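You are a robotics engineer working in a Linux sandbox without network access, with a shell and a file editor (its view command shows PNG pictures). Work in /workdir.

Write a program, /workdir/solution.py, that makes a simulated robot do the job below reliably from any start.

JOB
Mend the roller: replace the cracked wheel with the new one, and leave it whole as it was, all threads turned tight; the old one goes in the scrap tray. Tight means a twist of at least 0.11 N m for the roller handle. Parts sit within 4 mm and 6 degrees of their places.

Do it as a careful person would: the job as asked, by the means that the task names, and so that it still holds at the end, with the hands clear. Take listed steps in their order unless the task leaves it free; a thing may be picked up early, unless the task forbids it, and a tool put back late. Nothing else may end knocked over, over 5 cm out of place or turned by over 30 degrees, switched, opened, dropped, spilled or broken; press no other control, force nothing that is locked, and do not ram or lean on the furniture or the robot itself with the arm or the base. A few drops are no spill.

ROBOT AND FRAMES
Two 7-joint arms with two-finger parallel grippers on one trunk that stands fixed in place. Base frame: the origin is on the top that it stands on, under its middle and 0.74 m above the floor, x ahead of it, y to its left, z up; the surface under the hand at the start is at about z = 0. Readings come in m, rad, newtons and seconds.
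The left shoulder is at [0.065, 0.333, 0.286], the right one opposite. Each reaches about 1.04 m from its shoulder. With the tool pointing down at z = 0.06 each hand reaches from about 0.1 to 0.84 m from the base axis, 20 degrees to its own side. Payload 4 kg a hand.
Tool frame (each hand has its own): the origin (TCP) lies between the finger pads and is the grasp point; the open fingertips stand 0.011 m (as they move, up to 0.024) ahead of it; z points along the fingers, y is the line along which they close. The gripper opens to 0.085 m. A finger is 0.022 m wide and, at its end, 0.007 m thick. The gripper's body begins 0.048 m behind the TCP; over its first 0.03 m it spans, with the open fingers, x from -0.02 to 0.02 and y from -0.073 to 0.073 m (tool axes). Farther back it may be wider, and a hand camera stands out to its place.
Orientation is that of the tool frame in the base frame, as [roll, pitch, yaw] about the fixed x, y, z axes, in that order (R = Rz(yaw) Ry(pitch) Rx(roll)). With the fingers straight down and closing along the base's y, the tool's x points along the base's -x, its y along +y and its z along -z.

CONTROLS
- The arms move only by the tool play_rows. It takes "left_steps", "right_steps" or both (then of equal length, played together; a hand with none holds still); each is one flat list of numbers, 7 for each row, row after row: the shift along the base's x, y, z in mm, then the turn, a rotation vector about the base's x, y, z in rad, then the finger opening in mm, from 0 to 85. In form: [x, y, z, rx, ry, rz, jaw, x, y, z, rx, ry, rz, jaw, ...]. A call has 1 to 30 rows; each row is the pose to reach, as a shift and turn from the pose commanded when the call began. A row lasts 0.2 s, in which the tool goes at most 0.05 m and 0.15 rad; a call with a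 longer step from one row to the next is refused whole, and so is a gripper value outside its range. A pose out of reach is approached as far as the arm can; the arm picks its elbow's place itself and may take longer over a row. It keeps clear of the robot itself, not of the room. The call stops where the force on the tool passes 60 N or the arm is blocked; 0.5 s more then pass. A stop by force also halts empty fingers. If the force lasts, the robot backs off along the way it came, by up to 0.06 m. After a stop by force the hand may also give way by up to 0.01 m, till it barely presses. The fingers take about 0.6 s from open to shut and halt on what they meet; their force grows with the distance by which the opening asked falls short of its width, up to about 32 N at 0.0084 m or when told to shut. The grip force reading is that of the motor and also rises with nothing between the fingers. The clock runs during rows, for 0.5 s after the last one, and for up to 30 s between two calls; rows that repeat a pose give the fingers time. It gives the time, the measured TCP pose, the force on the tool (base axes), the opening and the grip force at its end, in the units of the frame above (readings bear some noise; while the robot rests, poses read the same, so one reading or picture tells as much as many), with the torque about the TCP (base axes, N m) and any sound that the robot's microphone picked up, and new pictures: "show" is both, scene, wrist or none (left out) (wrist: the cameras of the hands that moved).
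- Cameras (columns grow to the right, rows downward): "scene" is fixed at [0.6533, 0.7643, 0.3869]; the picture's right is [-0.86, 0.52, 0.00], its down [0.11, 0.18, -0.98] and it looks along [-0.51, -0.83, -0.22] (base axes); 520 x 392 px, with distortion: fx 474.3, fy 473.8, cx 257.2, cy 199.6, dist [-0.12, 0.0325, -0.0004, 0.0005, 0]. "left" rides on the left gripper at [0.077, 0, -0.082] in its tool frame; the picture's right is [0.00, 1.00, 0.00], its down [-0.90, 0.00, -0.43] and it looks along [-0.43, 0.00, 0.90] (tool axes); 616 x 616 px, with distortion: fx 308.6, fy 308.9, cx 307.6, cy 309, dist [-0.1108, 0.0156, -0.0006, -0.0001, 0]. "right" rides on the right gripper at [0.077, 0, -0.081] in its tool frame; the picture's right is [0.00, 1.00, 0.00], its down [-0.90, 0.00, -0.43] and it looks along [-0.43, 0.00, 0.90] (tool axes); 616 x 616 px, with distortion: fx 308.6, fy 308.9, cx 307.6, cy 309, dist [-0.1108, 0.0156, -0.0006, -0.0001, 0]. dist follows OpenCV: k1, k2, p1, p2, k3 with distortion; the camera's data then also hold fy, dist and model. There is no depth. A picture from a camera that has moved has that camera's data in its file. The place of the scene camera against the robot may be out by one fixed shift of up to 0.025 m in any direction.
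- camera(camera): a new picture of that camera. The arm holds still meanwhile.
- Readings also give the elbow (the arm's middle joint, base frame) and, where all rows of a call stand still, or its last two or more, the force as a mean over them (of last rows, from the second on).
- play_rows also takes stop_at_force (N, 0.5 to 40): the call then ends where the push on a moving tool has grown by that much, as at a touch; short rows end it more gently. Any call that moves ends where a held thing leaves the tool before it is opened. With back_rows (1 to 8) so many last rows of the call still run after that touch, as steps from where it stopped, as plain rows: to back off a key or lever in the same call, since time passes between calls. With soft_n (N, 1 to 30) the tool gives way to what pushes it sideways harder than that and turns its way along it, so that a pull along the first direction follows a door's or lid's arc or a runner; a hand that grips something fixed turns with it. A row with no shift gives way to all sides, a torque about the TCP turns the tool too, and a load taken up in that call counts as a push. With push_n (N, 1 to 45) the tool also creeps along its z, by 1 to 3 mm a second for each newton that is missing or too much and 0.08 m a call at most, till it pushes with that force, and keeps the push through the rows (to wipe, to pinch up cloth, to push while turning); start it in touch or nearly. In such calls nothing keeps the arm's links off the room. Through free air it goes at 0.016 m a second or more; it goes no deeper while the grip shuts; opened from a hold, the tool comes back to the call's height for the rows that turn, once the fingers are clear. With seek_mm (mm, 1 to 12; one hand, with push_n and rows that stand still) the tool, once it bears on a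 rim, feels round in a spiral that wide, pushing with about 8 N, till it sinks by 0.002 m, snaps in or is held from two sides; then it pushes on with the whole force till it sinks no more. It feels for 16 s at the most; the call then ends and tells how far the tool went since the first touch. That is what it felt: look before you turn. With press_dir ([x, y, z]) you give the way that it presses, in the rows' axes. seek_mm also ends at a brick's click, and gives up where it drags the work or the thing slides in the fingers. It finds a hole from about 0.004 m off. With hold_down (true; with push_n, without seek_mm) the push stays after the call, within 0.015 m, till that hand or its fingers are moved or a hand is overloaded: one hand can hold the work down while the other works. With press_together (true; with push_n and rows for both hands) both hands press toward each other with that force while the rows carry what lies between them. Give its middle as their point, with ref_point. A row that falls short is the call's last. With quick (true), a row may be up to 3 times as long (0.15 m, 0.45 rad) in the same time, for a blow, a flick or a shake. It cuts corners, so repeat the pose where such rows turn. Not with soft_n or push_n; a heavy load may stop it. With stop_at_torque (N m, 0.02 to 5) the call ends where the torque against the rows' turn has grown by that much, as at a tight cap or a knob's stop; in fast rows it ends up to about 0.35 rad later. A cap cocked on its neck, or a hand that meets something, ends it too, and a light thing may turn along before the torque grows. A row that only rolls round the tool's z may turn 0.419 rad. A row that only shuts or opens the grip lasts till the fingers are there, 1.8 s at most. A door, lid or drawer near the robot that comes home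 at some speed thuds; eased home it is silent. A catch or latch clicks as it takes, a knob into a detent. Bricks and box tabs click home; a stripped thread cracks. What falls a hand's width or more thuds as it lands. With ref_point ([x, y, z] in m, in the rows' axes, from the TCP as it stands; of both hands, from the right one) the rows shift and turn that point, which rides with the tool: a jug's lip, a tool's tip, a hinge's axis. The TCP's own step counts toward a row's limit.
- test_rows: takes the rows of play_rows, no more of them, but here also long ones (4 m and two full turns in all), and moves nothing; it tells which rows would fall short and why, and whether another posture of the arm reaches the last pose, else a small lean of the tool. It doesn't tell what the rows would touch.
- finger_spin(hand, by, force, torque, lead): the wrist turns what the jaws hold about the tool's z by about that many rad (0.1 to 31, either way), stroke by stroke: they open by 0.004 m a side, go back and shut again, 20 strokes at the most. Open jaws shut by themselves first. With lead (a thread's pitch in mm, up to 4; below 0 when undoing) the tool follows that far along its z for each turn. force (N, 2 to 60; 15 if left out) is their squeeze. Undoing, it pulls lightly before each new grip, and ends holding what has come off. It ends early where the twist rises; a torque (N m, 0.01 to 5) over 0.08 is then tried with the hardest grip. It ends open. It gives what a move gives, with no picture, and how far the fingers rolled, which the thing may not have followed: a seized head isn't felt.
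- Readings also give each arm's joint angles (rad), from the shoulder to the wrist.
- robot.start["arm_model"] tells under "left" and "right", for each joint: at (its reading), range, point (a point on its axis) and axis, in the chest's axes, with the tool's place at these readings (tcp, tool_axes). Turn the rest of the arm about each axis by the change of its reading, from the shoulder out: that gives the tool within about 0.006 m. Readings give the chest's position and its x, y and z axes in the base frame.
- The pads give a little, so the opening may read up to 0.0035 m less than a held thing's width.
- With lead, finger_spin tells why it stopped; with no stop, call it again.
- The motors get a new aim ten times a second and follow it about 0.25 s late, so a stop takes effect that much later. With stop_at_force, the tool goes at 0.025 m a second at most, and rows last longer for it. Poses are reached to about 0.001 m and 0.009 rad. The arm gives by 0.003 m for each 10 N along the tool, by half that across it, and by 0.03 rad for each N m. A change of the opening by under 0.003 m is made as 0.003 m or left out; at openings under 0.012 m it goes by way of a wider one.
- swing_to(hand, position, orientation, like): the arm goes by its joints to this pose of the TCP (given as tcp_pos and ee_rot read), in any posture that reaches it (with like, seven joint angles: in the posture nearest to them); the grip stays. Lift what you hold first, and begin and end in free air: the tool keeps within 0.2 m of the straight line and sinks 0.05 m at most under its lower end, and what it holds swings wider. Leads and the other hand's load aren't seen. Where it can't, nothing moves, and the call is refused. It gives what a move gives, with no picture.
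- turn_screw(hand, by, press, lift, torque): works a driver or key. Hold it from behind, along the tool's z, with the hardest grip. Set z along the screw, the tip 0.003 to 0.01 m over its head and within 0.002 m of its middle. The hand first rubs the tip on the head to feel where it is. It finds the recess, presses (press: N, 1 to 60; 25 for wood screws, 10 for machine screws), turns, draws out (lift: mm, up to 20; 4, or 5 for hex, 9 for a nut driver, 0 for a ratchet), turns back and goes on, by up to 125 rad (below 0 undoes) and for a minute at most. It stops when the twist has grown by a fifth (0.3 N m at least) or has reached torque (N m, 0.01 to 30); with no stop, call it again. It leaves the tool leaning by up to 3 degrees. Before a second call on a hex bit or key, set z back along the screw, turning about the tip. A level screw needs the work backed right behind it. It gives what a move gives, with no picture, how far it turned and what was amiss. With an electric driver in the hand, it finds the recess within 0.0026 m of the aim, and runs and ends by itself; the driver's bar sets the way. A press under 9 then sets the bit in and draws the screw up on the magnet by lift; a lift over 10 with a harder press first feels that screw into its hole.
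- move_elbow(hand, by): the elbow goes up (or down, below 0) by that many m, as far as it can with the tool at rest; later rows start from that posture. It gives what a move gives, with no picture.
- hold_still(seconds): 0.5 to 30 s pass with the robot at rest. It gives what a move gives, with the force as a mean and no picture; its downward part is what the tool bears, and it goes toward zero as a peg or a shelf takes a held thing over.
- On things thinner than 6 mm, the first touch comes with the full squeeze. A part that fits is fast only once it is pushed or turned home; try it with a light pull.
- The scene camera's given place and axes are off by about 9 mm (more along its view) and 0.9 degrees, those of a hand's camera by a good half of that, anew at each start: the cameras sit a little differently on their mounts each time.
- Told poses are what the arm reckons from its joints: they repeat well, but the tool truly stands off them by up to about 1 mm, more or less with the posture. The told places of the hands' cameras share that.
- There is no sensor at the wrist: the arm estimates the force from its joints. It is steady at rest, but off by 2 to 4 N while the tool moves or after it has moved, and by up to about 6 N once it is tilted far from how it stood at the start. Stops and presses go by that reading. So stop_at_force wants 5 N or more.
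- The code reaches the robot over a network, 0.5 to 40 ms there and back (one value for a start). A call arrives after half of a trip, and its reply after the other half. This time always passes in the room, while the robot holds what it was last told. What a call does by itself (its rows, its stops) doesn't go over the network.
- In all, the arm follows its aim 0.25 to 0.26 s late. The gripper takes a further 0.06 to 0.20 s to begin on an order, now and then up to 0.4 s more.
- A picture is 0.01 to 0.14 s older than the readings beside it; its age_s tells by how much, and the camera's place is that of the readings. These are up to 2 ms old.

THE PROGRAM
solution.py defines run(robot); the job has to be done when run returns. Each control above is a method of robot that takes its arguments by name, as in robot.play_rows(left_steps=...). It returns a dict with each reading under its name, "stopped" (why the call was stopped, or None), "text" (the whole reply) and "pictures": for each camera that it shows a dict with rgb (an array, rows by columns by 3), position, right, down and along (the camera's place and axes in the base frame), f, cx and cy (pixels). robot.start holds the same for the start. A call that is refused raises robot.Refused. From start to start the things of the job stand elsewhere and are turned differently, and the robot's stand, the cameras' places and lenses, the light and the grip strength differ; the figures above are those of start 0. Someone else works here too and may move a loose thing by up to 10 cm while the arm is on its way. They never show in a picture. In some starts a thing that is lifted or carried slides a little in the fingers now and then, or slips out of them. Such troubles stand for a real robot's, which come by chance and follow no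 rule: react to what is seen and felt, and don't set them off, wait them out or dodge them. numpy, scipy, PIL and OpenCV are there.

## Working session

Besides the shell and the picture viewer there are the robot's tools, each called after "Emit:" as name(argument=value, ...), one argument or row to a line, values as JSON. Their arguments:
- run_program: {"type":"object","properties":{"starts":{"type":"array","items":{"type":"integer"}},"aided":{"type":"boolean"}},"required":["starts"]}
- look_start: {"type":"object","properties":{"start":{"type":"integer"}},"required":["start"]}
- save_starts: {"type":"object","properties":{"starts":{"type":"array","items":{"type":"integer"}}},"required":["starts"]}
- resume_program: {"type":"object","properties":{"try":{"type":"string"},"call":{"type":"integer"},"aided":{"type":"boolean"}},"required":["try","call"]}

Start 0 reads:
time: 0.0
left_tcp_pos: [0.313, 0.2097, 0.3977]
left_ee_rot: [3.14, 0.001, 3.14]
left_ft_force: [0.0, 0.0, 0.0]
left_torque: [0.0, 0.0, 0.0]
left_opening: 0.0851
left_gripper_force: 0.1
left_joint angles: [1.084, -0.117, 0.559, 1.662, 0.063, 1.58, 2.616]
left_elbow: [0.0439, 0.3729, 0.7038]
right_tcp_pos: [0.3688, -0.0729, 0.3942]
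right_ee_rot: [3.142, 0.0, 3.141]
right_ft_force: [0.0, 0.0, 0.0]
right_torque: [0.0, 0.0, 0.0]
right_opening: 0.0851
right_gripper_force: 0.2
right_joint angles: [0.661, 0.211, -0.038, 1.34, 0.009, 1.592, 2.442]
right_elbow: [0.1331, -0.2801, 0.697]
chest position: [-0.0, 0.0002, 0.2859]
chest axes: [[1.0, -0.0002, 0.0], [0.0002, 1.0, 0.0], [0.0, 0.0, 1.0]]
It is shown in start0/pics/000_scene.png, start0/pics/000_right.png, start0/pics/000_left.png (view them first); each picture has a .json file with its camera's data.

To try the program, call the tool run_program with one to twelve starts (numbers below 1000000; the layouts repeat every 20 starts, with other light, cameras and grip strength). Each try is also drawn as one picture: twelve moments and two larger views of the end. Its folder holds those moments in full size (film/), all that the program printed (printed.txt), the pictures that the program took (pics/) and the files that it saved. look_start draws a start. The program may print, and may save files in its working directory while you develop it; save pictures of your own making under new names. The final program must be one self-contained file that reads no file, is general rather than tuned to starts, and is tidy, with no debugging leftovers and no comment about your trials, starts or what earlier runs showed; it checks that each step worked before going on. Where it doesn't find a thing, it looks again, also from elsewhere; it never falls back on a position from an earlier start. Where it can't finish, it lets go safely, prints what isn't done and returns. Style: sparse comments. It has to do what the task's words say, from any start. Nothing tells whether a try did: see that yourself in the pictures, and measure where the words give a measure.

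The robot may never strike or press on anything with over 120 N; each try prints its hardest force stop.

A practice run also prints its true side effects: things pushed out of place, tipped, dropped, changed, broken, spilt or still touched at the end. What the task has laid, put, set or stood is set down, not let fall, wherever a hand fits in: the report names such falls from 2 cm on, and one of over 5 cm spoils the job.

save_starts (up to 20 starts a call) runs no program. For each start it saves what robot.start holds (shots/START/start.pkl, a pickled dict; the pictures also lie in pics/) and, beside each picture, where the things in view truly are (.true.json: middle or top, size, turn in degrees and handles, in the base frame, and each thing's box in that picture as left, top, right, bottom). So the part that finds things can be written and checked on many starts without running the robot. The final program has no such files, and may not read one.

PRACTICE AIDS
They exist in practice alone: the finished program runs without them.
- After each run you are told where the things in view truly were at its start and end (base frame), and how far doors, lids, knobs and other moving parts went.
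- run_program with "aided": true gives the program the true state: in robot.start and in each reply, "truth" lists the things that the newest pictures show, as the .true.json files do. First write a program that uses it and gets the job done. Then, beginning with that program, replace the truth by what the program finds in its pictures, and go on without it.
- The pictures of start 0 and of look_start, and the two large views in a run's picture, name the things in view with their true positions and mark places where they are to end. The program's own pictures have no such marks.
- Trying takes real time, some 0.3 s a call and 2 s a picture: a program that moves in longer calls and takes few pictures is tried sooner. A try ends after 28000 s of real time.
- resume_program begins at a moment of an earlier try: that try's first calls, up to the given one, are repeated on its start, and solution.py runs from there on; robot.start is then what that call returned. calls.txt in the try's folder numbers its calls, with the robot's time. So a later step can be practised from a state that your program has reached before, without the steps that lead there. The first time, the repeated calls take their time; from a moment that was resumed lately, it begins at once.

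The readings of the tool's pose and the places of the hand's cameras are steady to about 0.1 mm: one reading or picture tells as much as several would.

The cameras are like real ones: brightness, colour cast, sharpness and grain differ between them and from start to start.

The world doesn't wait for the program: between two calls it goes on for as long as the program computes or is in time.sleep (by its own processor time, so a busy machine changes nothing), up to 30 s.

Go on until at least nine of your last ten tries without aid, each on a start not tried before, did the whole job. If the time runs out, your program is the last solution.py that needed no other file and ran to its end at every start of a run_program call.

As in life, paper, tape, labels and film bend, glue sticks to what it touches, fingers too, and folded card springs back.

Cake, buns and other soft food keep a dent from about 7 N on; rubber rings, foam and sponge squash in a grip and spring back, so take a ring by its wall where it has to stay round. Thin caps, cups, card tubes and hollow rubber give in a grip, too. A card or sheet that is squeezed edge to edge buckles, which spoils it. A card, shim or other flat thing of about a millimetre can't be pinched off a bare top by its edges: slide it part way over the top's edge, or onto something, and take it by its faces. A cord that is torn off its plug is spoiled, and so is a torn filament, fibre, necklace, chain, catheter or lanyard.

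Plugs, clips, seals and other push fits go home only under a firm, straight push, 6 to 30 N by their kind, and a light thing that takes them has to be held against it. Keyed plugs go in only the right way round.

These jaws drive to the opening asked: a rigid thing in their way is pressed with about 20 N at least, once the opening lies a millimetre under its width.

```bash
cd /workdir && ls -laR . | head -50 && cat start0/pics/*.json; nproc; free -g; python3 -c "import cv2, scipy, numpy; print(cv2.__version__, scipy.__version__, numpy.__version__)"
```

```text
.:
total 16
drwxr-xr-x  4 agent agent 4096 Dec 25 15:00 .
drwxr-xr-x 22 root  root  4096 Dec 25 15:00 ..
drwxr-xr-x  2 agent agent 4096 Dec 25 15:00 pics
drwxr-xr-x  3 agent agent 4096 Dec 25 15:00 start0

./pics:
total 8
drwxr-xr-x 2 agent agent 4096 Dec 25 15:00 .
drwxr-xr-x 4 agent agent 4096 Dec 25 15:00 ..

./start0:
total 12
drwxr-xr-x 3 agent agent 4096 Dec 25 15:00 .
drwxr-xr-x 4 agent agent 4096 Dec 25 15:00 ..
drwxr-xr-x 2 agent agent 4096 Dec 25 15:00 pics

./start0/pics:
total 1168
drwxr-xr-x 2 agent agent   4096 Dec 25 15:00 .
drwxr-xr-x 3 agent agent   4096 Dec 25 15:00 ..
-rw-r--r-- 1 agent agent    275 Jan  1  1970 000_left.json
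-rw-r--r-- 1 agent agent 515249 Jan  1  1970 000_left.png
-rw-r--r-- 1 agent agent    277 Jan  1  1970 000_right.json
-rw-r--r-- 1 agent agent 391652 Jan  1  1970 000_right.png
-rw-r--r-- 1 agent agent    274 Jan  1  1970 000_scene.json
-rw-r--r-- 1 agent agent 265150 Jan  1  1970 000_scene.png
{"position": [0.2355, 0.2103, 0.4795], "right": [-0.0007, 1.0, 0.0005], "down": [0.9023, 0.0005, 0.4311], "along": [0.4311, 0.0007, -0.9023], "f": 308.6, "cx": 307.6, "cy": 309.0, "fy": 308.9, "dist": [-0.1108, 0.0156, -0.0006, -0.0001, 0], "model": "radial", "age_s": 0.032}{"position": [0.2915, -0.0726, 0.4752], "right": [-0.0018, 1.0, -0.0012], "down": [0.9026, 0.0022, 0.4304], "along": [0.4304, -0.0003, -0.9026], "f": 308.6, "cx": 307.6, "cy": 309.0, "fy": 308.9, "dist": [-0.1108, 0.0156, -0.0006, -0.0001, 0], "model": "radial", "age_s": 0.05}{"position": [0.6533, 0.7643, 0.3869], "right": [-0.8551, 0.5185, 0.0], "down": [0.1117, 0.1842, -0.9765], "along": [-0.5064, -0.835, -0.2154], "f": 474.3, "cx": 257.2, "cy": 199.6, "fy": 473.8, "dist": [-0.12, 0.0325, -0.0004, 0.0005, 0], "model": "radial", "age_s": 0.037}2
               total        used        free      shared  buff/cache   available
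Mem:               3           0           3           0           0           3
Swap:              0           0           0
4.12.0 1.16.1 2.3.5
```

View /workdir/start0/pics/000_scene.png

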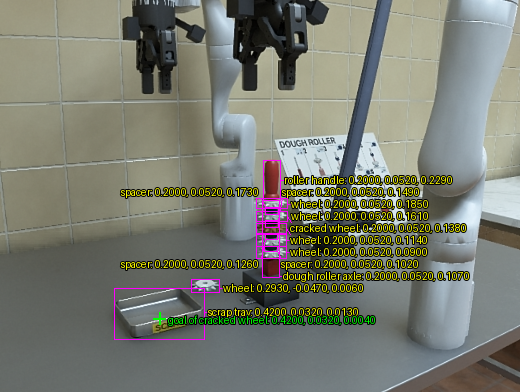

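View /workdir/start0/pics/000_right.png

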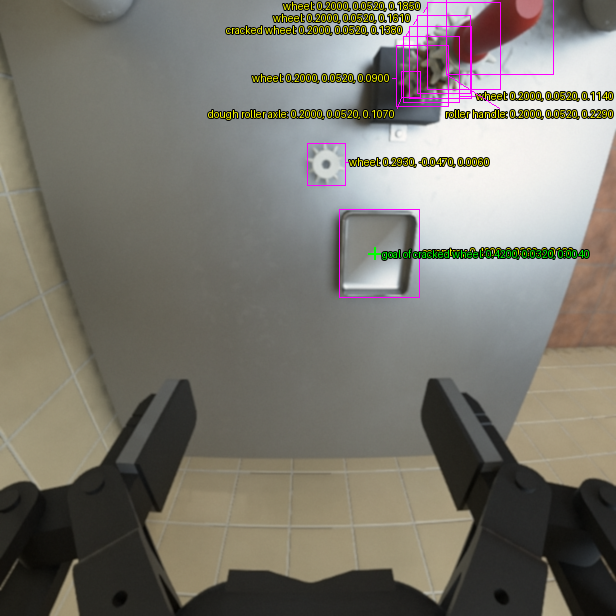

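View /workdir/start0/pics/000_left.png

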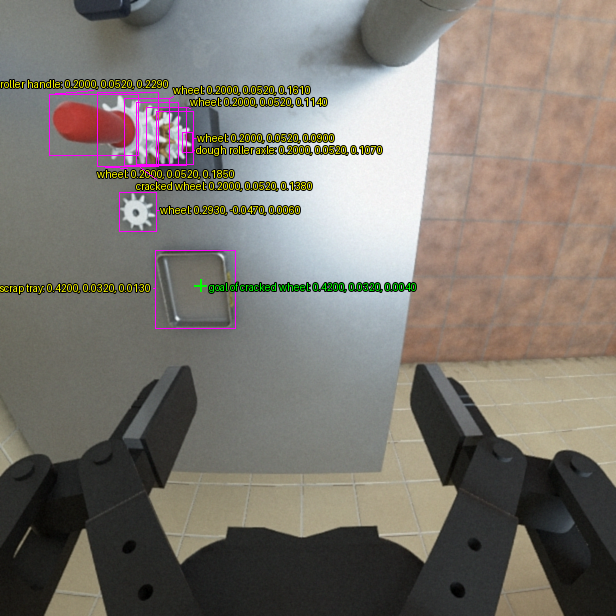

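Emit:
save_starts(
  starts=[0,1,2,3,4,5,6,7,8,9,10,11,12,13,14,15,16,17,18,19],
)

```text
shots/0: start.pkl, pics/000_scene.true.json, pics/000_right.true.json, pics/000_left.true.json
shots/1: start.pkl, pics/000_scene.true.json, pics/000_right.true.json, pics/000_left.true.json
shots/2: start.pkl, pics/000_scene.true.json, pics/000_right.true.json, pics/000_left.true.json
shots/3: start.pkl, pics/000_scene.true.json, pics/000_right.true.json, pics/000_left.true.json
shots/4: start.pkl, pics/000_scene.true.json, pics/000_right.true.json, pics/000_left.true.json
shots/5: start.pkl, pics/000_scene.true.json, pics/000_right.true.json, pics/000_left.true.json
shots/6: start.pkl, pics/000_scene.true.json, pics/000_right.true.json, pics/000_left.true.json
shots/7: start.pkl, pics/000_scene.true.json, pics/000_right.true.json, pics/000_left.true.json
shots/8: start.pkl, pics/000_scene.true.json, pics/000_right.true.json, pics/000_left.true.json
shots/9: start.pkl, pics/000_scene.true.json, pics/000_right.true.json, pics/000_left.true.json
shots/10: start.pkl, pics/000_scene.true.json, pics/000_right.true.json, pics/000_left.true.json
shots/11: start.pkl, pics/000_scene.true.json, pics/000_right.true.json, pics/000_left.true.json
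shots/12: start.pkl, pics/000_scene.true.json, pics/000_right.true.json, pics/000_left.true.json
shots/13: start.pkl, pics/000_scene.true.json, pics/000_right.true.json, pics/000_left.true.json
shots/14: start.pkl, pics/000_scene.true.json, pics/000_right.true.json, pics/000_left.true.json
shots/15: start.pkl, pics/000_scene.true.json, pics/000_right.true.json, pics/000_left.true.json
shots/16: start.pkl, pics/000_scene.true.json, pics/000_right.true.json, pics/000_left.true.json
shots/17: start.pkl, pics/000_scene.true.json, pics/000_right.true.json, pics/000_left.true.json
shots/18: start.pkl, pics/000_scene.true.json, pics/000_right.true.json, pics/000_left.true.json
shots/19: start.pkl, pics/000_scene.true.json, pics/000_right.true.json, pics/000_left.true.json
```

```bash
cd /workdir && ls -R shots/0; cat shots/0/pics/000_scene.true.json; python3 -c "
import pickle
d=pickle.load(open('shots/0/start.pkl','rb'))
for k,v in d.items():
    if k=='pictures':
        for c,p in v.items(): print(c,{a:(b if a!='rgb' else b.shape) for a,b in p.items()})
    else: print(k,repr(v))
"
```

```text
shots/0:
pics
start.pkl

shots/0/pics:
000_left.json
000_left.png
000_left.true.json
000_right.json
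000_right.png
000_right.true.json
000_scene.json
000_scene.png
000_scene.true.json
{"time_s": 0.0, "things": [{"name": "wheel", "centre": [0.2, 0.052, 0.09], "size": [0.056, 0.054, 0.012], "yaw": 180.0, "tilt": 0, "foot_top_z": [0.084, 0.096], "box": [256, 246, 286, 258]}, {"name": "spacer", "centre": [0.2, 0.052, 0.102], "size": [0.024, 0.023, 0.012], "yaw": 180.0, "tilt": 0, "foot_top_z": [0.096, 0.108], "box": [264, 246, 277, 251]}, {"name": "wheel", "centre": [0.2, 0.052, 0.114], "size": [0.056, 0.054, 0.012], "yaw": 180.0, "tilt": 0, "foot_top_z": [0.108, 0.12], "box": [256, 234, 286, 246]}, {"name": "spacer", "centre": [0.2, 0.052, 0.126], "size": [0.024, 0.023, 0.012], "yaw": 180.0, "tilt": 0, "foot_top_z": [0.12, 0.132], "box": [265, 233, 277, 239]}, {"name": "wheel", "centre": [0.293, -0.047, 0.006], "size": [0.056, 0.054, 0.012], "yaw": 76.0, "tilt": 0, "foot_top_z": [0.0, 0.012], "box": [191, 279, 219, 292]}, {"name": "spacer", "centre": [0.2, 0.052, 0.149], "size": [0.024, 0.023, 0.012], "yaw": 180.0, "tilt": 0, "foot_top_z": [0.143, 0.155], "box": [265, 220, 278, 227]}, {"name": "wheel", "centre": [0.2, 0.052, 0.161], "size": [0.056, 0.054, 0.012], "yaw": 180.0, "tilt": 0, "foot_top_z": [0.155, 0.167], "box": [256, 211, 287, 221]}, {"name": "spacer", "centre": [0.2, 0.052, 0.173], "size": [0.024, 0.023, 0.012], "yaw": 180.0, "tilt": 0, "foot_top_z": [0.167, 0.179], "box": [265, 207, 278, 214]}, {"name": "wheel", "centre": [0.2, 0.052, 0.185], "size": [0.056, 0.054, 0.012], "yaw": 180.0, "tilt": 0, "foot_top_z": [0.179, 0.191], "box": [256, 198, 287, 208]}, {"name": "roller handle", "centre": [0.2, 0.052, 0.229], "size": [0.03, 0.03, 0.07], "yaw": 180.0, "tilt": 0, "foot_top_z": [0.194, 0.264], "box": [263, 160, 280, 200]}, {"name": "cracked wheel", "centre":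 [0.2, 0.052, 0.138], "size": [0.056, 0.054, 0.012], "yaw": 180.0, "tilt": 0, "foot_top_z": [0.132, 0.144], "box": [256, 223, 286, 233]}, {"name": "scrap tray", "top": [0.42, 0.032, 0.004], "size": [0.12, 0.1], "yaw": 180.0}, {"name": "dough roller axle", "centre": [0.2, 0.052, 0.107], "size": [0.03, 0.03, 0.201], "yaw": 180.0, "tilt": 0, "foot_top_z": [0.006, 0.207], "box": [262, 200, 279, 277]}, {"name": "scrap tray", "centre": [0.42, 0.032, 0.013], "size": [0.13, 0.11, 0.025], "yaw": 180.0, "tilt": 0, "foot_top_z": [0.0, 0.025], "box": [114, 288, 204, 339]}]}stopped None
text 'time: 0.0\nleft_tcp_pos: [0.313, 0.2097, 0.3977]\nleft_ee_rot: [3.14, 0.001, 3.14]\nleft_ft_force: [0.0, 0.0, 0.0]\nleft_torque: [0.0, 0.0, 0.0]\nleft_opening: 0.0851\nleft_gripper_force: 0.1\nleft_joint angles: [1.084, -0.117, 0.559, 1.662, 0.063, 1.58, 2.616]\nleft_elbow: [0.0439, 0.3729, 0.7038]\nright_tcp_pos: [0.3688, -0.0729, 0.3942]\nright_ee_rot: [3.142, 0.0, 3.141]\nright_ft_force: [0.0, 0.0, 0.0]\nright_torque: [0.0, 0.0, 0.0]\nright_opening: 0.0851\nright_gripper_force: 0.2\nright_joint angles: [0.661, 0.211, -0.038, 1.34, 0.009, 1.592, 2.442]\nright_elbow: [0.1331, -0.2801, 0.697]\nchest position: [-0.0, 0.0002, 0.2859]\nchest axes: [[1.0, -0.0002, 0.0], [0.0002, 1.0, 0.0], [0.0, 0.0, 1.0]]'
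time 0.0
left_tcp_pos [0.313, 0.2097, 0.3977]
left_ee_rot [3.14, 0.001, 3.14]
left_ft_force [0.0, 0.0, 0.0]
left_torque [0.0, 0.0, 0.0]
left_opening 0.0851
left_gripper_force 0.1
left_joint angles [1.084, -0.117, 0.559, 1.662, 0.063, 1.58, 2.616]
left_elbow [0.0439, 0.3729, 0.7038]
right_tcp_pos [0.3688, -0.0729, 0.3942]
right_ee_rot [3.142, 0.0, 3.141]
right_ft_force [0.0, 0.0, 0.0]
right_torque [0.0, 0.0, 0.0]
right_opening 0.0851
right_gripper_force 0.2
right_joint angles [0.661, 0.211, -0.038, 1.34, 0.009, 1.592, 2.442]
right_elbow [0.1331, -0.2801, 0.697]
chest position [-0.0, 0.0002, 0.2859]
chest axes [[1.0, -0.0002, 0.0], [0.0002, 1.0, 0.0], [0.0, 0.0, 1.0]]
scene {'position': array([0.6533, 0.7643, 0.3869]), 'right': array([-0.8551,  0.5185,  0.    ]), 'down': array([ 0.1117,  0.1842, -0.9765]), 'along': array([-0.5064, -0.835 , -0.2154]), 'f': 474.3, 'cx': 257.2, 'cy': 199.6, 'fy': 473.8, 'dist': array([-0.12  ,  0.0325, -0.0004,  0.0005,  0.    ]), 'model': 'radial', 'age_s': 0.037, 'rgb': (392, 520, 3)}
right {'position': array([ 0.2915, -0.0726,  0.4752]), 'right': array([-0.0018,  1.    , -0.0012]), 'down': array([0.9026, 0.0022, 0.4304]), 'along': array([ 4.304e-01, -3.000e-04, -9.026e-01]), 'f': 308.6, 'cx': 307.6, 'cy': 309.0, 'fy': 308.9, 'dist': array([-1.108e-01,  1.560e-02, -6.000e-04, -1.000e-04,  0.000e+00]), 'model': 'radial', 'age_s': 0.05, 'rgb': (616, 616, 3)}
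left {'position': array([0.2355, 0.2103, 0.4795]), 'right': array([-7.e-04,  1.e+00,  5.e-04]), 'down': array([9.023e-01, 5.000e-04, 4.311e-01]), 'along': array([ 4.311e-01,  7.000e-04, -9.023e-01]), 'f': 308.6, 'cx': 307.6, 'cy': 309.0, 'fy': 308.9, 'dist': array([-1.108e-01,  1.560e-02, -6.000e-04, -1.000e-04,  0.000e+00]), 'model': 'radial', 'age_s': 0.032, 'rgb': (616, 616, 3)}
arm_model {'left': {'at': [1.08402, -0.11659, 0.5592, 1.6612, 0.06353, 1.579, 2.61555], 'range': [[-3.05433, 3.05433], [-2.19911, 2.19911], [-3.05433, 3.05433], [0.03491, 2.53073], [-3.05433, 3.05433], [-2.04204, 2.04204], [-3.05433, 3.05433]], 'point': [[0.06, 0.33, -0.1283], [0.0648, 0.3325, 0.0], [0.0589, 0.3571, 0.209], [0.0443, 0.3733, 0.4183], [0.2212, 0.2629, 0.4205], [0.3126, 0.2094, 0.4214], [0.3127, 0.2095, 0.254]], 'axis': [[0.0, 0.0, -1.0], [0.8839, 0.4678, 0.0], [-0.0544, 0.1029, 0.9932], [0.5028, 0.8622, -0.0617], [0.8641, -0.5033, 0.0086], [0.5033, 0.8641, 0.0017], [0.0011, 0.0014, -1.0]], 'slides': [False, False, False, False, False, False, False], 'tcp': [0.3129, 0.2097, 0.1119], 'tool_axes': [[-1.0, 0.0014, -0.0011], [0.0014, 1.0, 0.0014], [0.0011, 0.0014, -1.0]]}, 'right': {'at': [0.66235, 0.21084, -0.03787, 1.33989, 0.0082, 1.59087, 2.44241], 'range': [[-3.05433, 3.05433], [-2.19911, 2.19911], [-3.05433, 3.05433], [0.03491, 2.53073], [-3.05433, 3.05433], [-2.04204, 2.04204], [-3.05433, 3.05433]], 'point': [[0.06, -0.33, -0.1283], [0.0633, -0.3342, 0.0], [0.102, -0.3122, 0.2058], [0.1326, -0.2802, 0.4115], [0.288, -0.1412, 0.4158], [0.3689, -0.073, 0.4179], [0.3689, -0.0729, 0.2504]], 'axis': [[0.0, 0.0, 1.0], [-0.6149, 0.7886, 0.0], [-0.1651, -0.1287, -0.9778], [-0.6436, 0.7653, 0.0079], [-0.7653, -0.6434, -0.0201], [-0.6435, 0.7654, -0.0003], [-0.0003, 0.0002, 1.0]], 'slides':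 [False, False, False, False, False, False, False], 'tcp': [0.3689, -0.0729, 0.1084], 'tool_axes': [[-1.0, 0.0002, -0.0003], [0.0002, 1.0, -0.0002], [0.0003, -0.0002, -1.0]]}}
```

```bash
cd /workdir && mkdir -p tmp && python3 -c "
import pickle,cv2,numpy as np
ims=[]
for s in range(20):
    d=pickle.load(open(f'shots/{s}/start.pkl','rb'))
    im=d['pictures']['scene']['rgb'][:,:,::-1].copy()
    cv2.putText(im,str(s),(5,25),0,0.9,(0,255,255),2)
    ims.append(im)
    print(s,im.shape)
for k in range(0,20,9):
    L=ims[k:k+9]
    L=[cv2.resize(i,(520,392)) for i in L]
    while len(L)<9: L.append(np.zeros_like(L[0]))
    cv2.imwrite(f'tmp/scenes{k}.png',np.vstack([np.hstack(L[i:i+3]) for i in (0,3,6)]))
"
```

```text
0 (392, 520, 3)
1 (392, 520, 3)
2 (392, 520, 3)
3 (392, 520, 3)
4 (392, 520, 3)
5 (392, 520, 3)
6 (392, 520, 3)
7 (392, 520, 3)
8 (392, 520, 3)
9 (392, 520, 3)
10 (392, 520, 3)
11 (392, 520, 3)
12 (392, 520, 3)
13 (392, 520, 3)
14 (392, 520, 3)
15 (392, 520, 3)
16 (392, 520, 3)
17 (392, 520, 3)
18 (392, 520, 3)
19 (392, 520, 3)
```

View /workdir/tmp/scenes0.png

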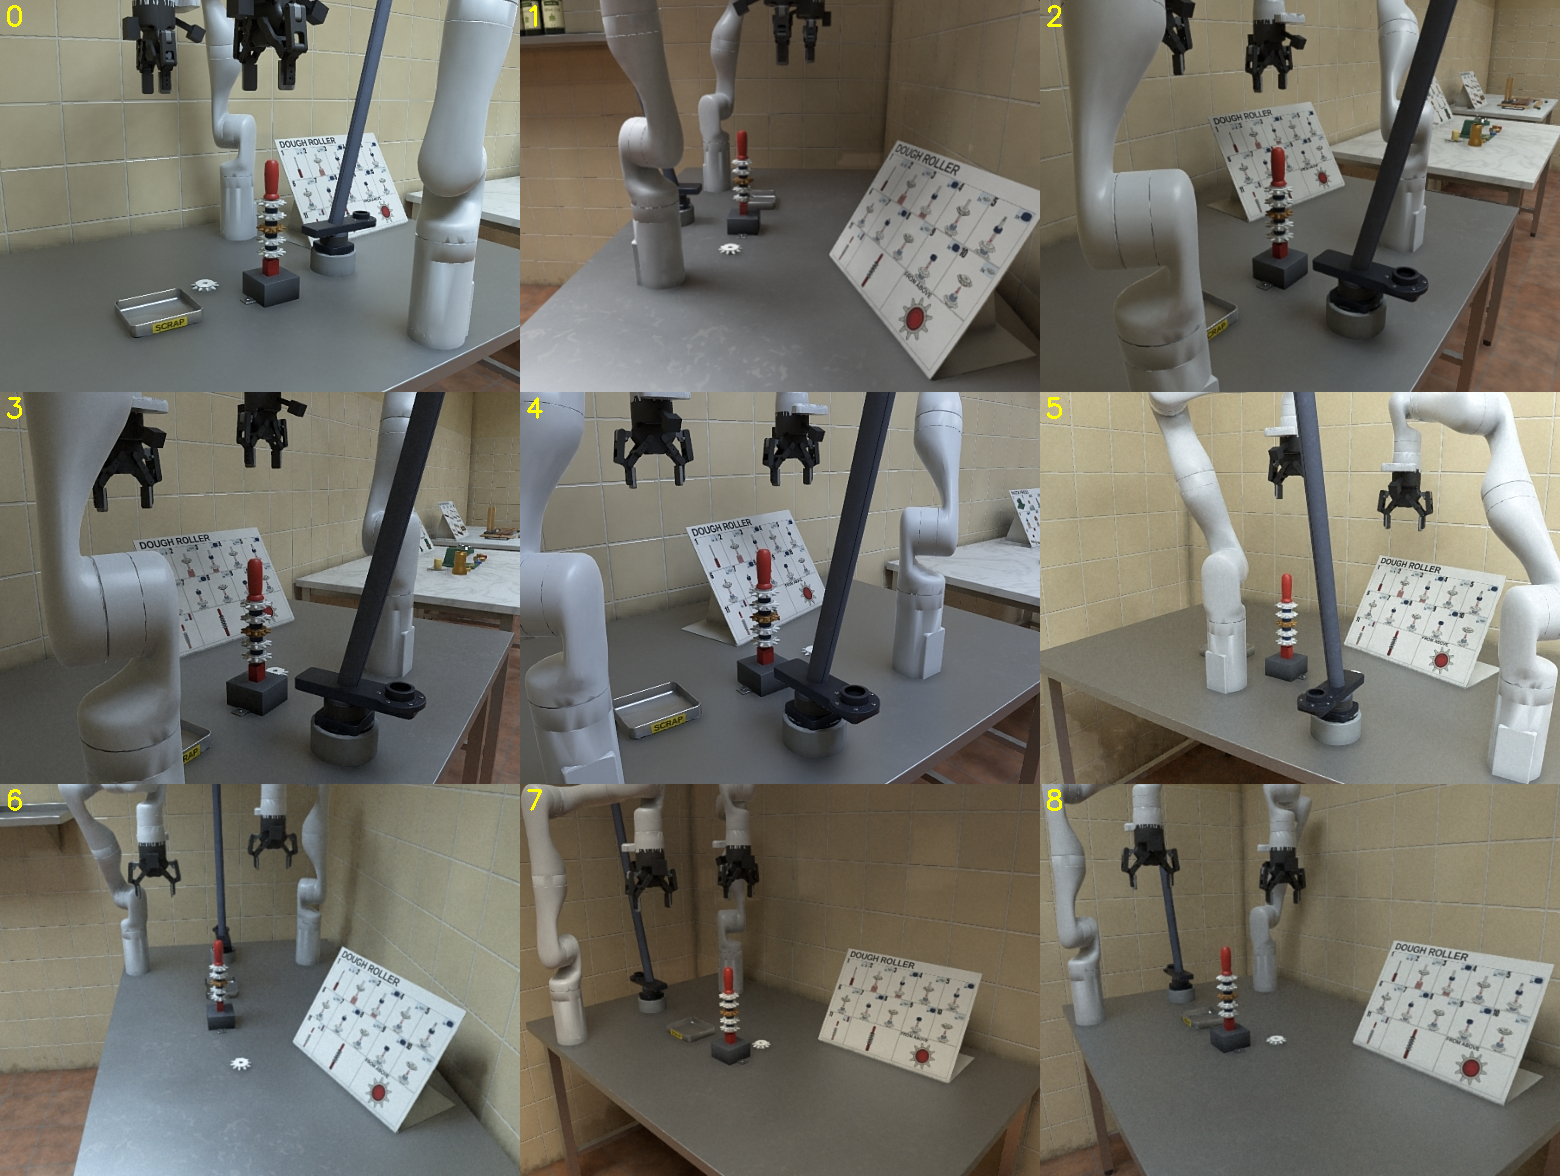

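```bash
cd /workdir && python3 -c "
import json,pickle,numpy as np
for s in range(20):
    T={}
    for c in ('scene','left','right'):
        for t in json.load(open(f'shots/{s}/pics/000_{c}.true.json'))['things']:
            T[(t['name'],tuple(t.get('centre',t.get('top'))))]=t
    d=pickle.load(open(f'shots/{s}/start.pkl','rb'))
    print('==',s,d['left_tcp_pos'],d['right_tcp_pos'],d['chest position'],d['pictures']['scene']['position'])
    ax=[t for t in T.values() if 'axle' in t['name']][0]
    print('  axle',ax['centre'],ax['size'],ax['yaw'],ax['foot_top_z'])
    st=[t for t in T.values() if 'centre' in t and np.hypot(*(np.array(t['centre'])-ax['centre'])[:2])<0.01 and t is not ax]
    st.sort(key=lambda t:t['centre'][2])
    print('  ',' '.join('%s%.0f(%.0fx%.0f,y%.0f)'%(t['name'][0],t['centre'][2]*1000,t['size'][0]*1000,t['size'][2]*1000,t['yaw']) for t in st))
    for t in T.values():
        if t not in st and t is not ax and 'centre' in t: print('  ',t['name'],t['centre'],t['size'],t['yaw'])
"
```

```text
== 0 [0.313, 0.2097, 0.3977] [0.3688, -0.0729, 0.3942] [-0.0, 0.0002, 0.2859] [0.6533 0.7643 0.3869]
  axle [0.2, 0.052, 0.107] [0.03, 0.03, 0.201] 180.0 [0.006, 0.207]
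   w90(56x12,y180) s102(24x12,y180) w114(56x12,y180) s126(24x12,y180) c138(56x12,y180) s149(24x12,y180) w161(56x12,y180) s173(24x12,y180) w185(56x12,y180) r229(30x70,y180)
   wheel [0.293, -0.047, 0.006] [0.056, 0.054, 0.012] 76.0
   scrap tray [0.42, 0.032, 0.013] [0.13, 0.11, 0.025] 180.0
== 1 [0.3673, 0.082, 0.4409] [0.3037, -0.222, 0.4334] [-0.0, 0.0, 0.2858] [ 0.3353 -1.056   0.4257]
  axle [0.198, -0.05, 0.107] [0.03, 0.03, 0.201] -90.0 [0.006, 0.207]
   w90(56x12,y-90) s102(24x12,y-90) w114(56x12,y-90) s126(24x12,y-90) c138(56x12,y-90) s149(24x12,y-90) w161(56x12,y-90) s173(24x12,y-90) w185(56x12,y-90) r229(30x70,y-90)
   wheel [0.181, -0.189, 0.006] [0.056, 0.054, 0.012] 82.0
== 2 [0.3706, 0.0664, 0.4054] [0.3803, -0.259, 0.3516] [0.0, 0.0, 0.2859] [-0.272   0.5646  0.4545]
  axle [0.198, -0.05, 0.107] [0.03, 0.03, 0.201] -90.0 [0.006, 0.207]
   w90(56x12,y-90) s102(24x12,y-90) w114(56x12,y-90) s126(24x12,y-90) c138(56x12,y-90) s149(24x12,y-90) w161(56x12,y-90) s173(24x12,y-90) w185(56x12,y-90) r229(30x70,y-90)
   wheel [0.146, -0.159, 0.006] [0.056, 0.054, 0.012] 167.0
   leaflet [0.505, -0.443, 0.133] [0.42, 0.193, 0.265] -97.0
   scrap tray [0.218, 0.17, 0.013] [0.13, 0.11, 0.025] -90.0
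== 3 [0.3678, 0.0787, 0.363] [0.3015, -0.2253, 0.4335] [0.0, -0.0001, 0.2856] [-0.2687  0.578   0.3903]
  axle [0.198, -0.05, 0.107] [0.03, 0.03, 0.201] -90.0 [0.006, 0.207]
   w90(56x12,y-90) s102(24x12,y-90) w114(56x12,y-90) s126(24x12,y-90) c138(56x12,y-90) s149(24x12,y-90) w161(56x12,y-90) s173(24x12,y-90) w185(56x12,y-90) r229(30x70,y-90)
   wheel [0.24, -0.167, 0.006] [0.056, 0.054, 0.012] 152.0
   scrap tray [0.218, 0.17, 0.013] [0.13, 0.11, 0.025] -90.0
   leaflet [0.542, -0.335, 0.133] [0.42, 0.193, 0.265] -99.0
== 4 [0.3701, 0.0707, 0.3841] [0.3783, -0.2611, 0.3706] [0.0001, 0.0001, 0.2858] [-0.4397  0.4271  0.4462]
  axle [0.198, -0.05, 0.107] [0.03, 0.03, 0.201] -90.0 [0.006, 0.207]
   w90(56x12,y-90) s102(24x12,y-90) w114(56x12,y-90) s126(24x12,y-90) c138(56x12,y-90) s149(24x12,y-90) w161(56x12,y-90) s173(24x12,y-90) w185(56x12,y-90) r229(30x70,y-90)
   wheel [0.245, -0.215, 0.006] [0.056, 0.054, 0.012] 132.0
   leaflet [0.531, -0.276, 0.133] [0.42, 0.193, 0.265] -74.0
   scrap tray [0.218, 0.17, 0.013] [0.13, 0.11, 0.025] -90.0
== 5 [0.2611, 0.2705, 0.4552] [0.4573, 0.0484, 0.3772] [0.0, -0.0001, 0.2857] [-0.7636 -0.3823  0.4992]
  axle [0.198, 0.25, 0.107] [0.03, 0.03, 0.201] -90.0 [0.006, 0.207]
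   w90(56x12,y-90) s102(24x12,y-90) w114(56x12,y-90) s126(24x12,y-90) c138(56x12,y-90) s149(24x12,y-90) w161(56x12,y-90) s173(24x12,y-90) w185(56x12,y-90) r229(30x70,y-90)
   wheel [0.271, 0.093, 0.006] [0.056, 0.054, 0.012] -90.0
   leaflet [0.506, -0.003, 0.133] [0.42, 0.193, 0.265] -108.0
== 6 [0.3546, 0.1267, 0.4438] [0.4045, -0.2197, 0.3839] [-0.0001, 0.0001, 0.2858] [ 1.7504 -0.1462  0.7343]
  axle [0.5, -0.052, 0.107] [0.03, 0.03, 0.201] 0.0 [0.006, 0.207]
   w90(56x12,y0) w114(56x12,y0) c138(56x12,y0) w161(56x12,y0) w185(56x12,y0) r229(30x70,y0)
   wheel [0.732, -0.018, 0.006] [0.056, 0.054, 0.012] 19.0
   scrap tray [0.28, -0.032, 0.013] [0.13, 0.11, 0.025] 0.0
== 7 [0.3571, 0.1178, 0.4316] [0.3357, -0.1692, 0.4304] [-0.0, -0.0, 0.2858] [ 1.4648 -0.8414  0.627 ]
  axle [0.5, -0.052, 0.107] [0.03, 0.03, 0.201] 0.0 [0.006, 0.207]
   w90(56x12,y0) w114(56x12,y0) s126(24x12,y0) c138(56x12,y0) s149(24x12,y0) w161(56x12,y0) s173(24x12,y0) w185(56x12,y0) r229(30x70,y0)
   wheel [0.511, 0.058, 0.006] [0.056, 0.054, 0.012] 113.0
   scrap tray [0.28, -0.032, 0.013] [0.13, 0.11, 0.025] 0.0
== 8 [0.4251, 0.1756, 0.3699] [0.3336, -0.1747, 0.4217] [0.0002, -0.0001, 0.2859] [ 1.4136 -0.5066  0.4316]
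  axle [0.5, -0.052, 0.107] [0.03, 0.03, 0.201] 0.0 [0.006, 0.207]
   w90(56x12,y0) s102(24x12,y0) w114(56x12,y0) s126(24x12,y0) c138(56x12,y0) s149(24x12,y0) w161(56x12,y0) s173(24x12,y0) w185(56x12,y0) r229(30x70,y0)
   wheel [0.555, 0.059, 0.006] [0.056, 0.054, 0.012] 179.0
   scrap tray [0.28, -0.032, 0.013] [0.13, 0.11, 0.025] 0.0
== 9 [0.3626, 0.0991, 0.3648] [0.3436, -0.1526, 0.4526] [0.0001, -0.0001, 0.2859] [-0.2267  0.6011  0.5056]
  axle [0.198, -0.05, 0.107] [0.03, 0.03, 0.201] -90.0 [0.006, 0.207]
   w90(56x12,y-90) s102(24x12,y-90) w114(56x12,y-90) s126(24x12,y-90) c138(56x12,y-90) s149(24x12,y-90) w161(56x12,y-90) s173(24x12,y-90) w185(56x12,y-90) r229(30x70,y-90)
   wheel [0.116, 0.047, 0.006] [0.056, 0.054, 0.012] -146.0
   scrap tray [0.218, 0.17, 0.013] [0.13, 0.11, 0.025] -90.0
   leaflet [0.541, -0.324, 0.133] [0.42, 0.193, 0.265] -89.0
== 10 [0.4542, 0.0724, 0.3987] [0.4041, -0.2208, 0.3526] [-0.0, 0.0001, 0.2857] [-0.1188  0.4974  0.7192]
  axle [0.198, -0.05, 0.107] [0.03, 0.03, 0.201] -90.0 [0.006, 0.207]
   w90(56x12,y-90) w114(56x12,y-90) c138(56x12,y-90) w161(56x12,y-90) s173(24x12,y-90) w185(56x12,y-90) r229(30x70,y-90)
   wheel [0.238, -0.186, 0.006] [0.056, 0.054, 0.012] 159.0
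   leaflet [0.559, -0.273, 0.133] [0.42, 0.193, 0.265] -100.0
== 11 [0.3659, 0.0874, 0.441] [0.319, -0.2003, 0.418] [-0.0001, 0.0001, 0.2857] [-0.4585  0.4093  0.5195]
  axle [0.198, -0.05, 0.107] [0.03, 0.03, 0.201] -90.0 [0.006, 0.207]
   w90(56x12,y-90) s102(24x12,y-90) w114(56x12,y-90) s126(24x12,y-90) c138(56x12,y-90) s149(24x12,y-90) w161(56x12,y-90) s173(24x12,y-90) w185(56x12,y-90) r229(30x70,y-90)
   wheel [0.277, -0.149, 0.006] [0.056, 0.054, 0.012] -128.0
   leaflet [0.474, -0.436, 0.133] [0.42, 0.193, 0.265] -79.0
== 12 [0.4097, 0.2067, 0.3532] [0.4472, -0.1091, 0.3284] [0.0, -0.0001, 0.2859] [0.8284 0.5376 0.3486]
  axle [0.2, 0.052, 0.107] [0.03, 0.03, 0.201] 180.0 [0.006, 0.207]
   w90(56x12,y180) s102(24x12,y180) w114(56x12,y180) s126(24x12,y180) c138(56x12,y180) s149(24x12,y180) w161(56x12,y180) s173(24x12,y180) w185(56x12,y180) r229(30x70,y180)
   wheel [0.246, -0.058, 0.006] [0.056, 0.054, 0.012] -113.0
   scrap tray [0.42, 0.032, 0.013] [0.13, 0.11, 0.025] 180.0
== 13 [0.3625, 0.1005, 0.362] [0.3665, -0.2777, 0.3893] [0.0001, 0.0, 0.2858] [-0.3803  0.5232  0.3671]
  axle [0.198, -0.05, 0.107] [0.03, 0.03, 0.201] -90.0 [0.006, 0.207]
   w90(56x12,y-90) s102(24x12,y-90) w114(56x12,y-90) s126(24x12,y-90) c138(56x12,y-90) s149(24x12,y-90) w161(56x12,y-90) s173(24x12,y-90) w185(56x12,y-90) r229(30x70,y-90)
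   wheel [0.174, -0.192, 0.006] [0.056, 0.054, 0.012] -173.0
   leaflet [0.518, -0.281, 0.133] [0.42, 0.193, 0.265] -78.0
   scrap tray [0.218, 0.17, 0.013] [0.13, 0.11, 0.025] -90.0
== 14 [0.3689, 0.0746, 0.3276] [0.407, -0.2147, 0.3614] [0.0002, 0.0001, 0.2859] [ 1.2892 -0.3582  0.4912]
  axle [0.5, -0.052, 0.107] [0.03, 0.03, 0.201] 0.0 [0.006, 0.207]
   w90(56x12,y0) s102(24x12,y0) w114(56x12,y0) s126(24x12,y0) c138(56x12,y0) s149(24x12,y0) w161(56x12,y0) s173(24x12,y0) w185(56x12,y0) r229(30x70,y0)
   wheel [0.507, -0.204, 0.006] [0.056, 0.054, 0.012] 99.0
   scrap tray [0.28, -0.032, 0.013] [0.13, 0.11, 0.025] 0.0
== 15 [0.3115, 0.4456, 0.4455] [0.4998, -0.3352, 0.3906] [0.0, -0.0, 0.2858] [0.1091 0.9394 0.754 ]
  axle [0.198, 0.3, 0.107] [0.03, 0.03, 0.201] -90.0 [0.006, 0.207]
   w90(56x12,y-90) w114(56x12,y-90) c138(56x12,y-90) w161(56x12,y-90) w185(56x12,y-90) r229(30x70,y-90)
   wheel [0.318, 0.268, 0.006] [0.056, 0.054, 0.012] 131.0
== 16 [0.4314, 0.4555, 0.3483] [0.4562, 0.055, 0.366] [-0.0, -0.0, 0.2856] [ 0.0253 -0.5975  0.7414]
  axle [0.198, 0.2, 0.107] [0.03, 0.03, 0.201] -90.0 [0.006, 0.207]
   w90(56x12,y-90) s102(24x12,y-90) w114(56x12,y-90) s126(24x12,y-90) c138(56x12,y-90) w161(56x12,y-90) w185(56x12,y-90) r229(30x70,y-90)
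   wheel [0.306, 0.136, 0.006] [0.056, 0.054, 0.012] -159.0
   leaflet [0.566, -0.082, 0.133] [0.42, 0.193, 0.265] -76.0
   scrap tray [0.218, 0.42, 0.013] [0.13, 0.11, 0.025] -90.0
== 17 [0.3678, 0.0786, 0.4104] [0.3101, -0.2129, 0.436] [0.0002, 0.0001, 0.2858] [-0.6993 -0.7974  0.699 ]
  axle [0.198, -0.05, 0.107] [0.03, 0.03, 0.201] -90.0 [0.006, 0.207]
   w90(56x12,y-90) w114(56x12,y-90) c138(56x12,y-90) s149(24x12,y-90) w161(56x12,y-90) s173(24x12,y-90) w185(56x12,y-90) r229(30x70,y-90)
   wheel [0.081, -0.083, 0.006] [0.056, 0.054, 0.012] 43.0
   leaflet [0.513, -0.376, 0.133] [0.42, 0.193, 0.265] -101.0
   scrap tray [0.218, 0.17, 0.013] [0.13, 0.11, 0.025] -90.0
== 18 [0.367, 0.0814, 0.4205] [0.317, -0.2024, 0.4417] [-0.0001, 0.0001, 0.2858] [-0.427   0.4731  0.3834]
  axle [0.198, -0.05, 0.107] [0.03, 0.03, 0.201] -90.0 [0.006, 0.207]
   w90(56x12,y-90) s102(24x12,y-90) w114(56x12,y-90) s126(24x12,y-90) c138(56x12,y-90) s149(24x12,y-90) w161(56x12,y-90) s173(24x12,y-90) w185(56x12,y-90) r229(30x70,y-90)
   wheel [0.222, -0.167, 0.006] [0.056, 0.054, 0.012] -109.0
   scrap tray [0.218, 0.17, 0.013] [0.13, 0.11, 0.025] -90.0
== 19 [0.3703, 0.066, 0.4239] [0.3119, -0.2104, 0.452] [-0.0001, 0.0001, 0.2858] [-0.6244 -1.0852  0.4152]
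  axle [0.198, -0.05, 0.107] [0.03, 0.03, 0.201] -90.0 [0.006, 0.207]
   w90(56x12,y-90) s102(24x12,y-90) w114(56x12,y-90) s126(24x12,y-90) c138(56x12,y-90) s149(24x12,y-90) w161(56x12,y-90) s173(24x12,y-90) w185(56x12,y-90) r229(30x70,y-90)
   wheel [0.097, -0.132, 0.006] [0.056, 0.054, 0.012] -126.0
```

```bash
cd /workdir && python3 -c "
import pickle,cv2,numpy as np
ims=[]
for s in range(9,20):
    d=pickle.load(open(f'shots/{s}/start.pkl','rb'))
    im=d['pictures']['scene']['rgb'][:,:,::-1].copy()
    cv2.putText(im,str(s),(5,25),0,0.9,(0,255,255),2)
    ims.append(cv2.resize(im,(390,294),interpolation=cv2.INTER_AREA))
ims.append(np.zeros_like(ims[0]))
cv2.imwrite(f'tmp/scenes9.png',np.vstack([np.hstack(ims[i:i+4]) for i in (0,4,8)]))
ims=[]
for s in (1,5,6,9,15,17):
  for c in ('right','left'):
    d=pickle.load(open(f'shots/{s}/start.pkl','rb'))
    im=d['pictures'][c]['rgb'][:480,:,::-1].copy()
    cv2.putText(im,str(s)+c,(5,25),0,0.9,(0,255,255),2)
    ims.append(cv2.resize(im,(410,320),interpolation=cv2.INTER_AREA))
cv2.imwrite(f'tmp/wr.png',np.vstack([np.hstack(ims[i:i+4]) for i in (0,4,8)]))
"
```

```text
(no output)
```

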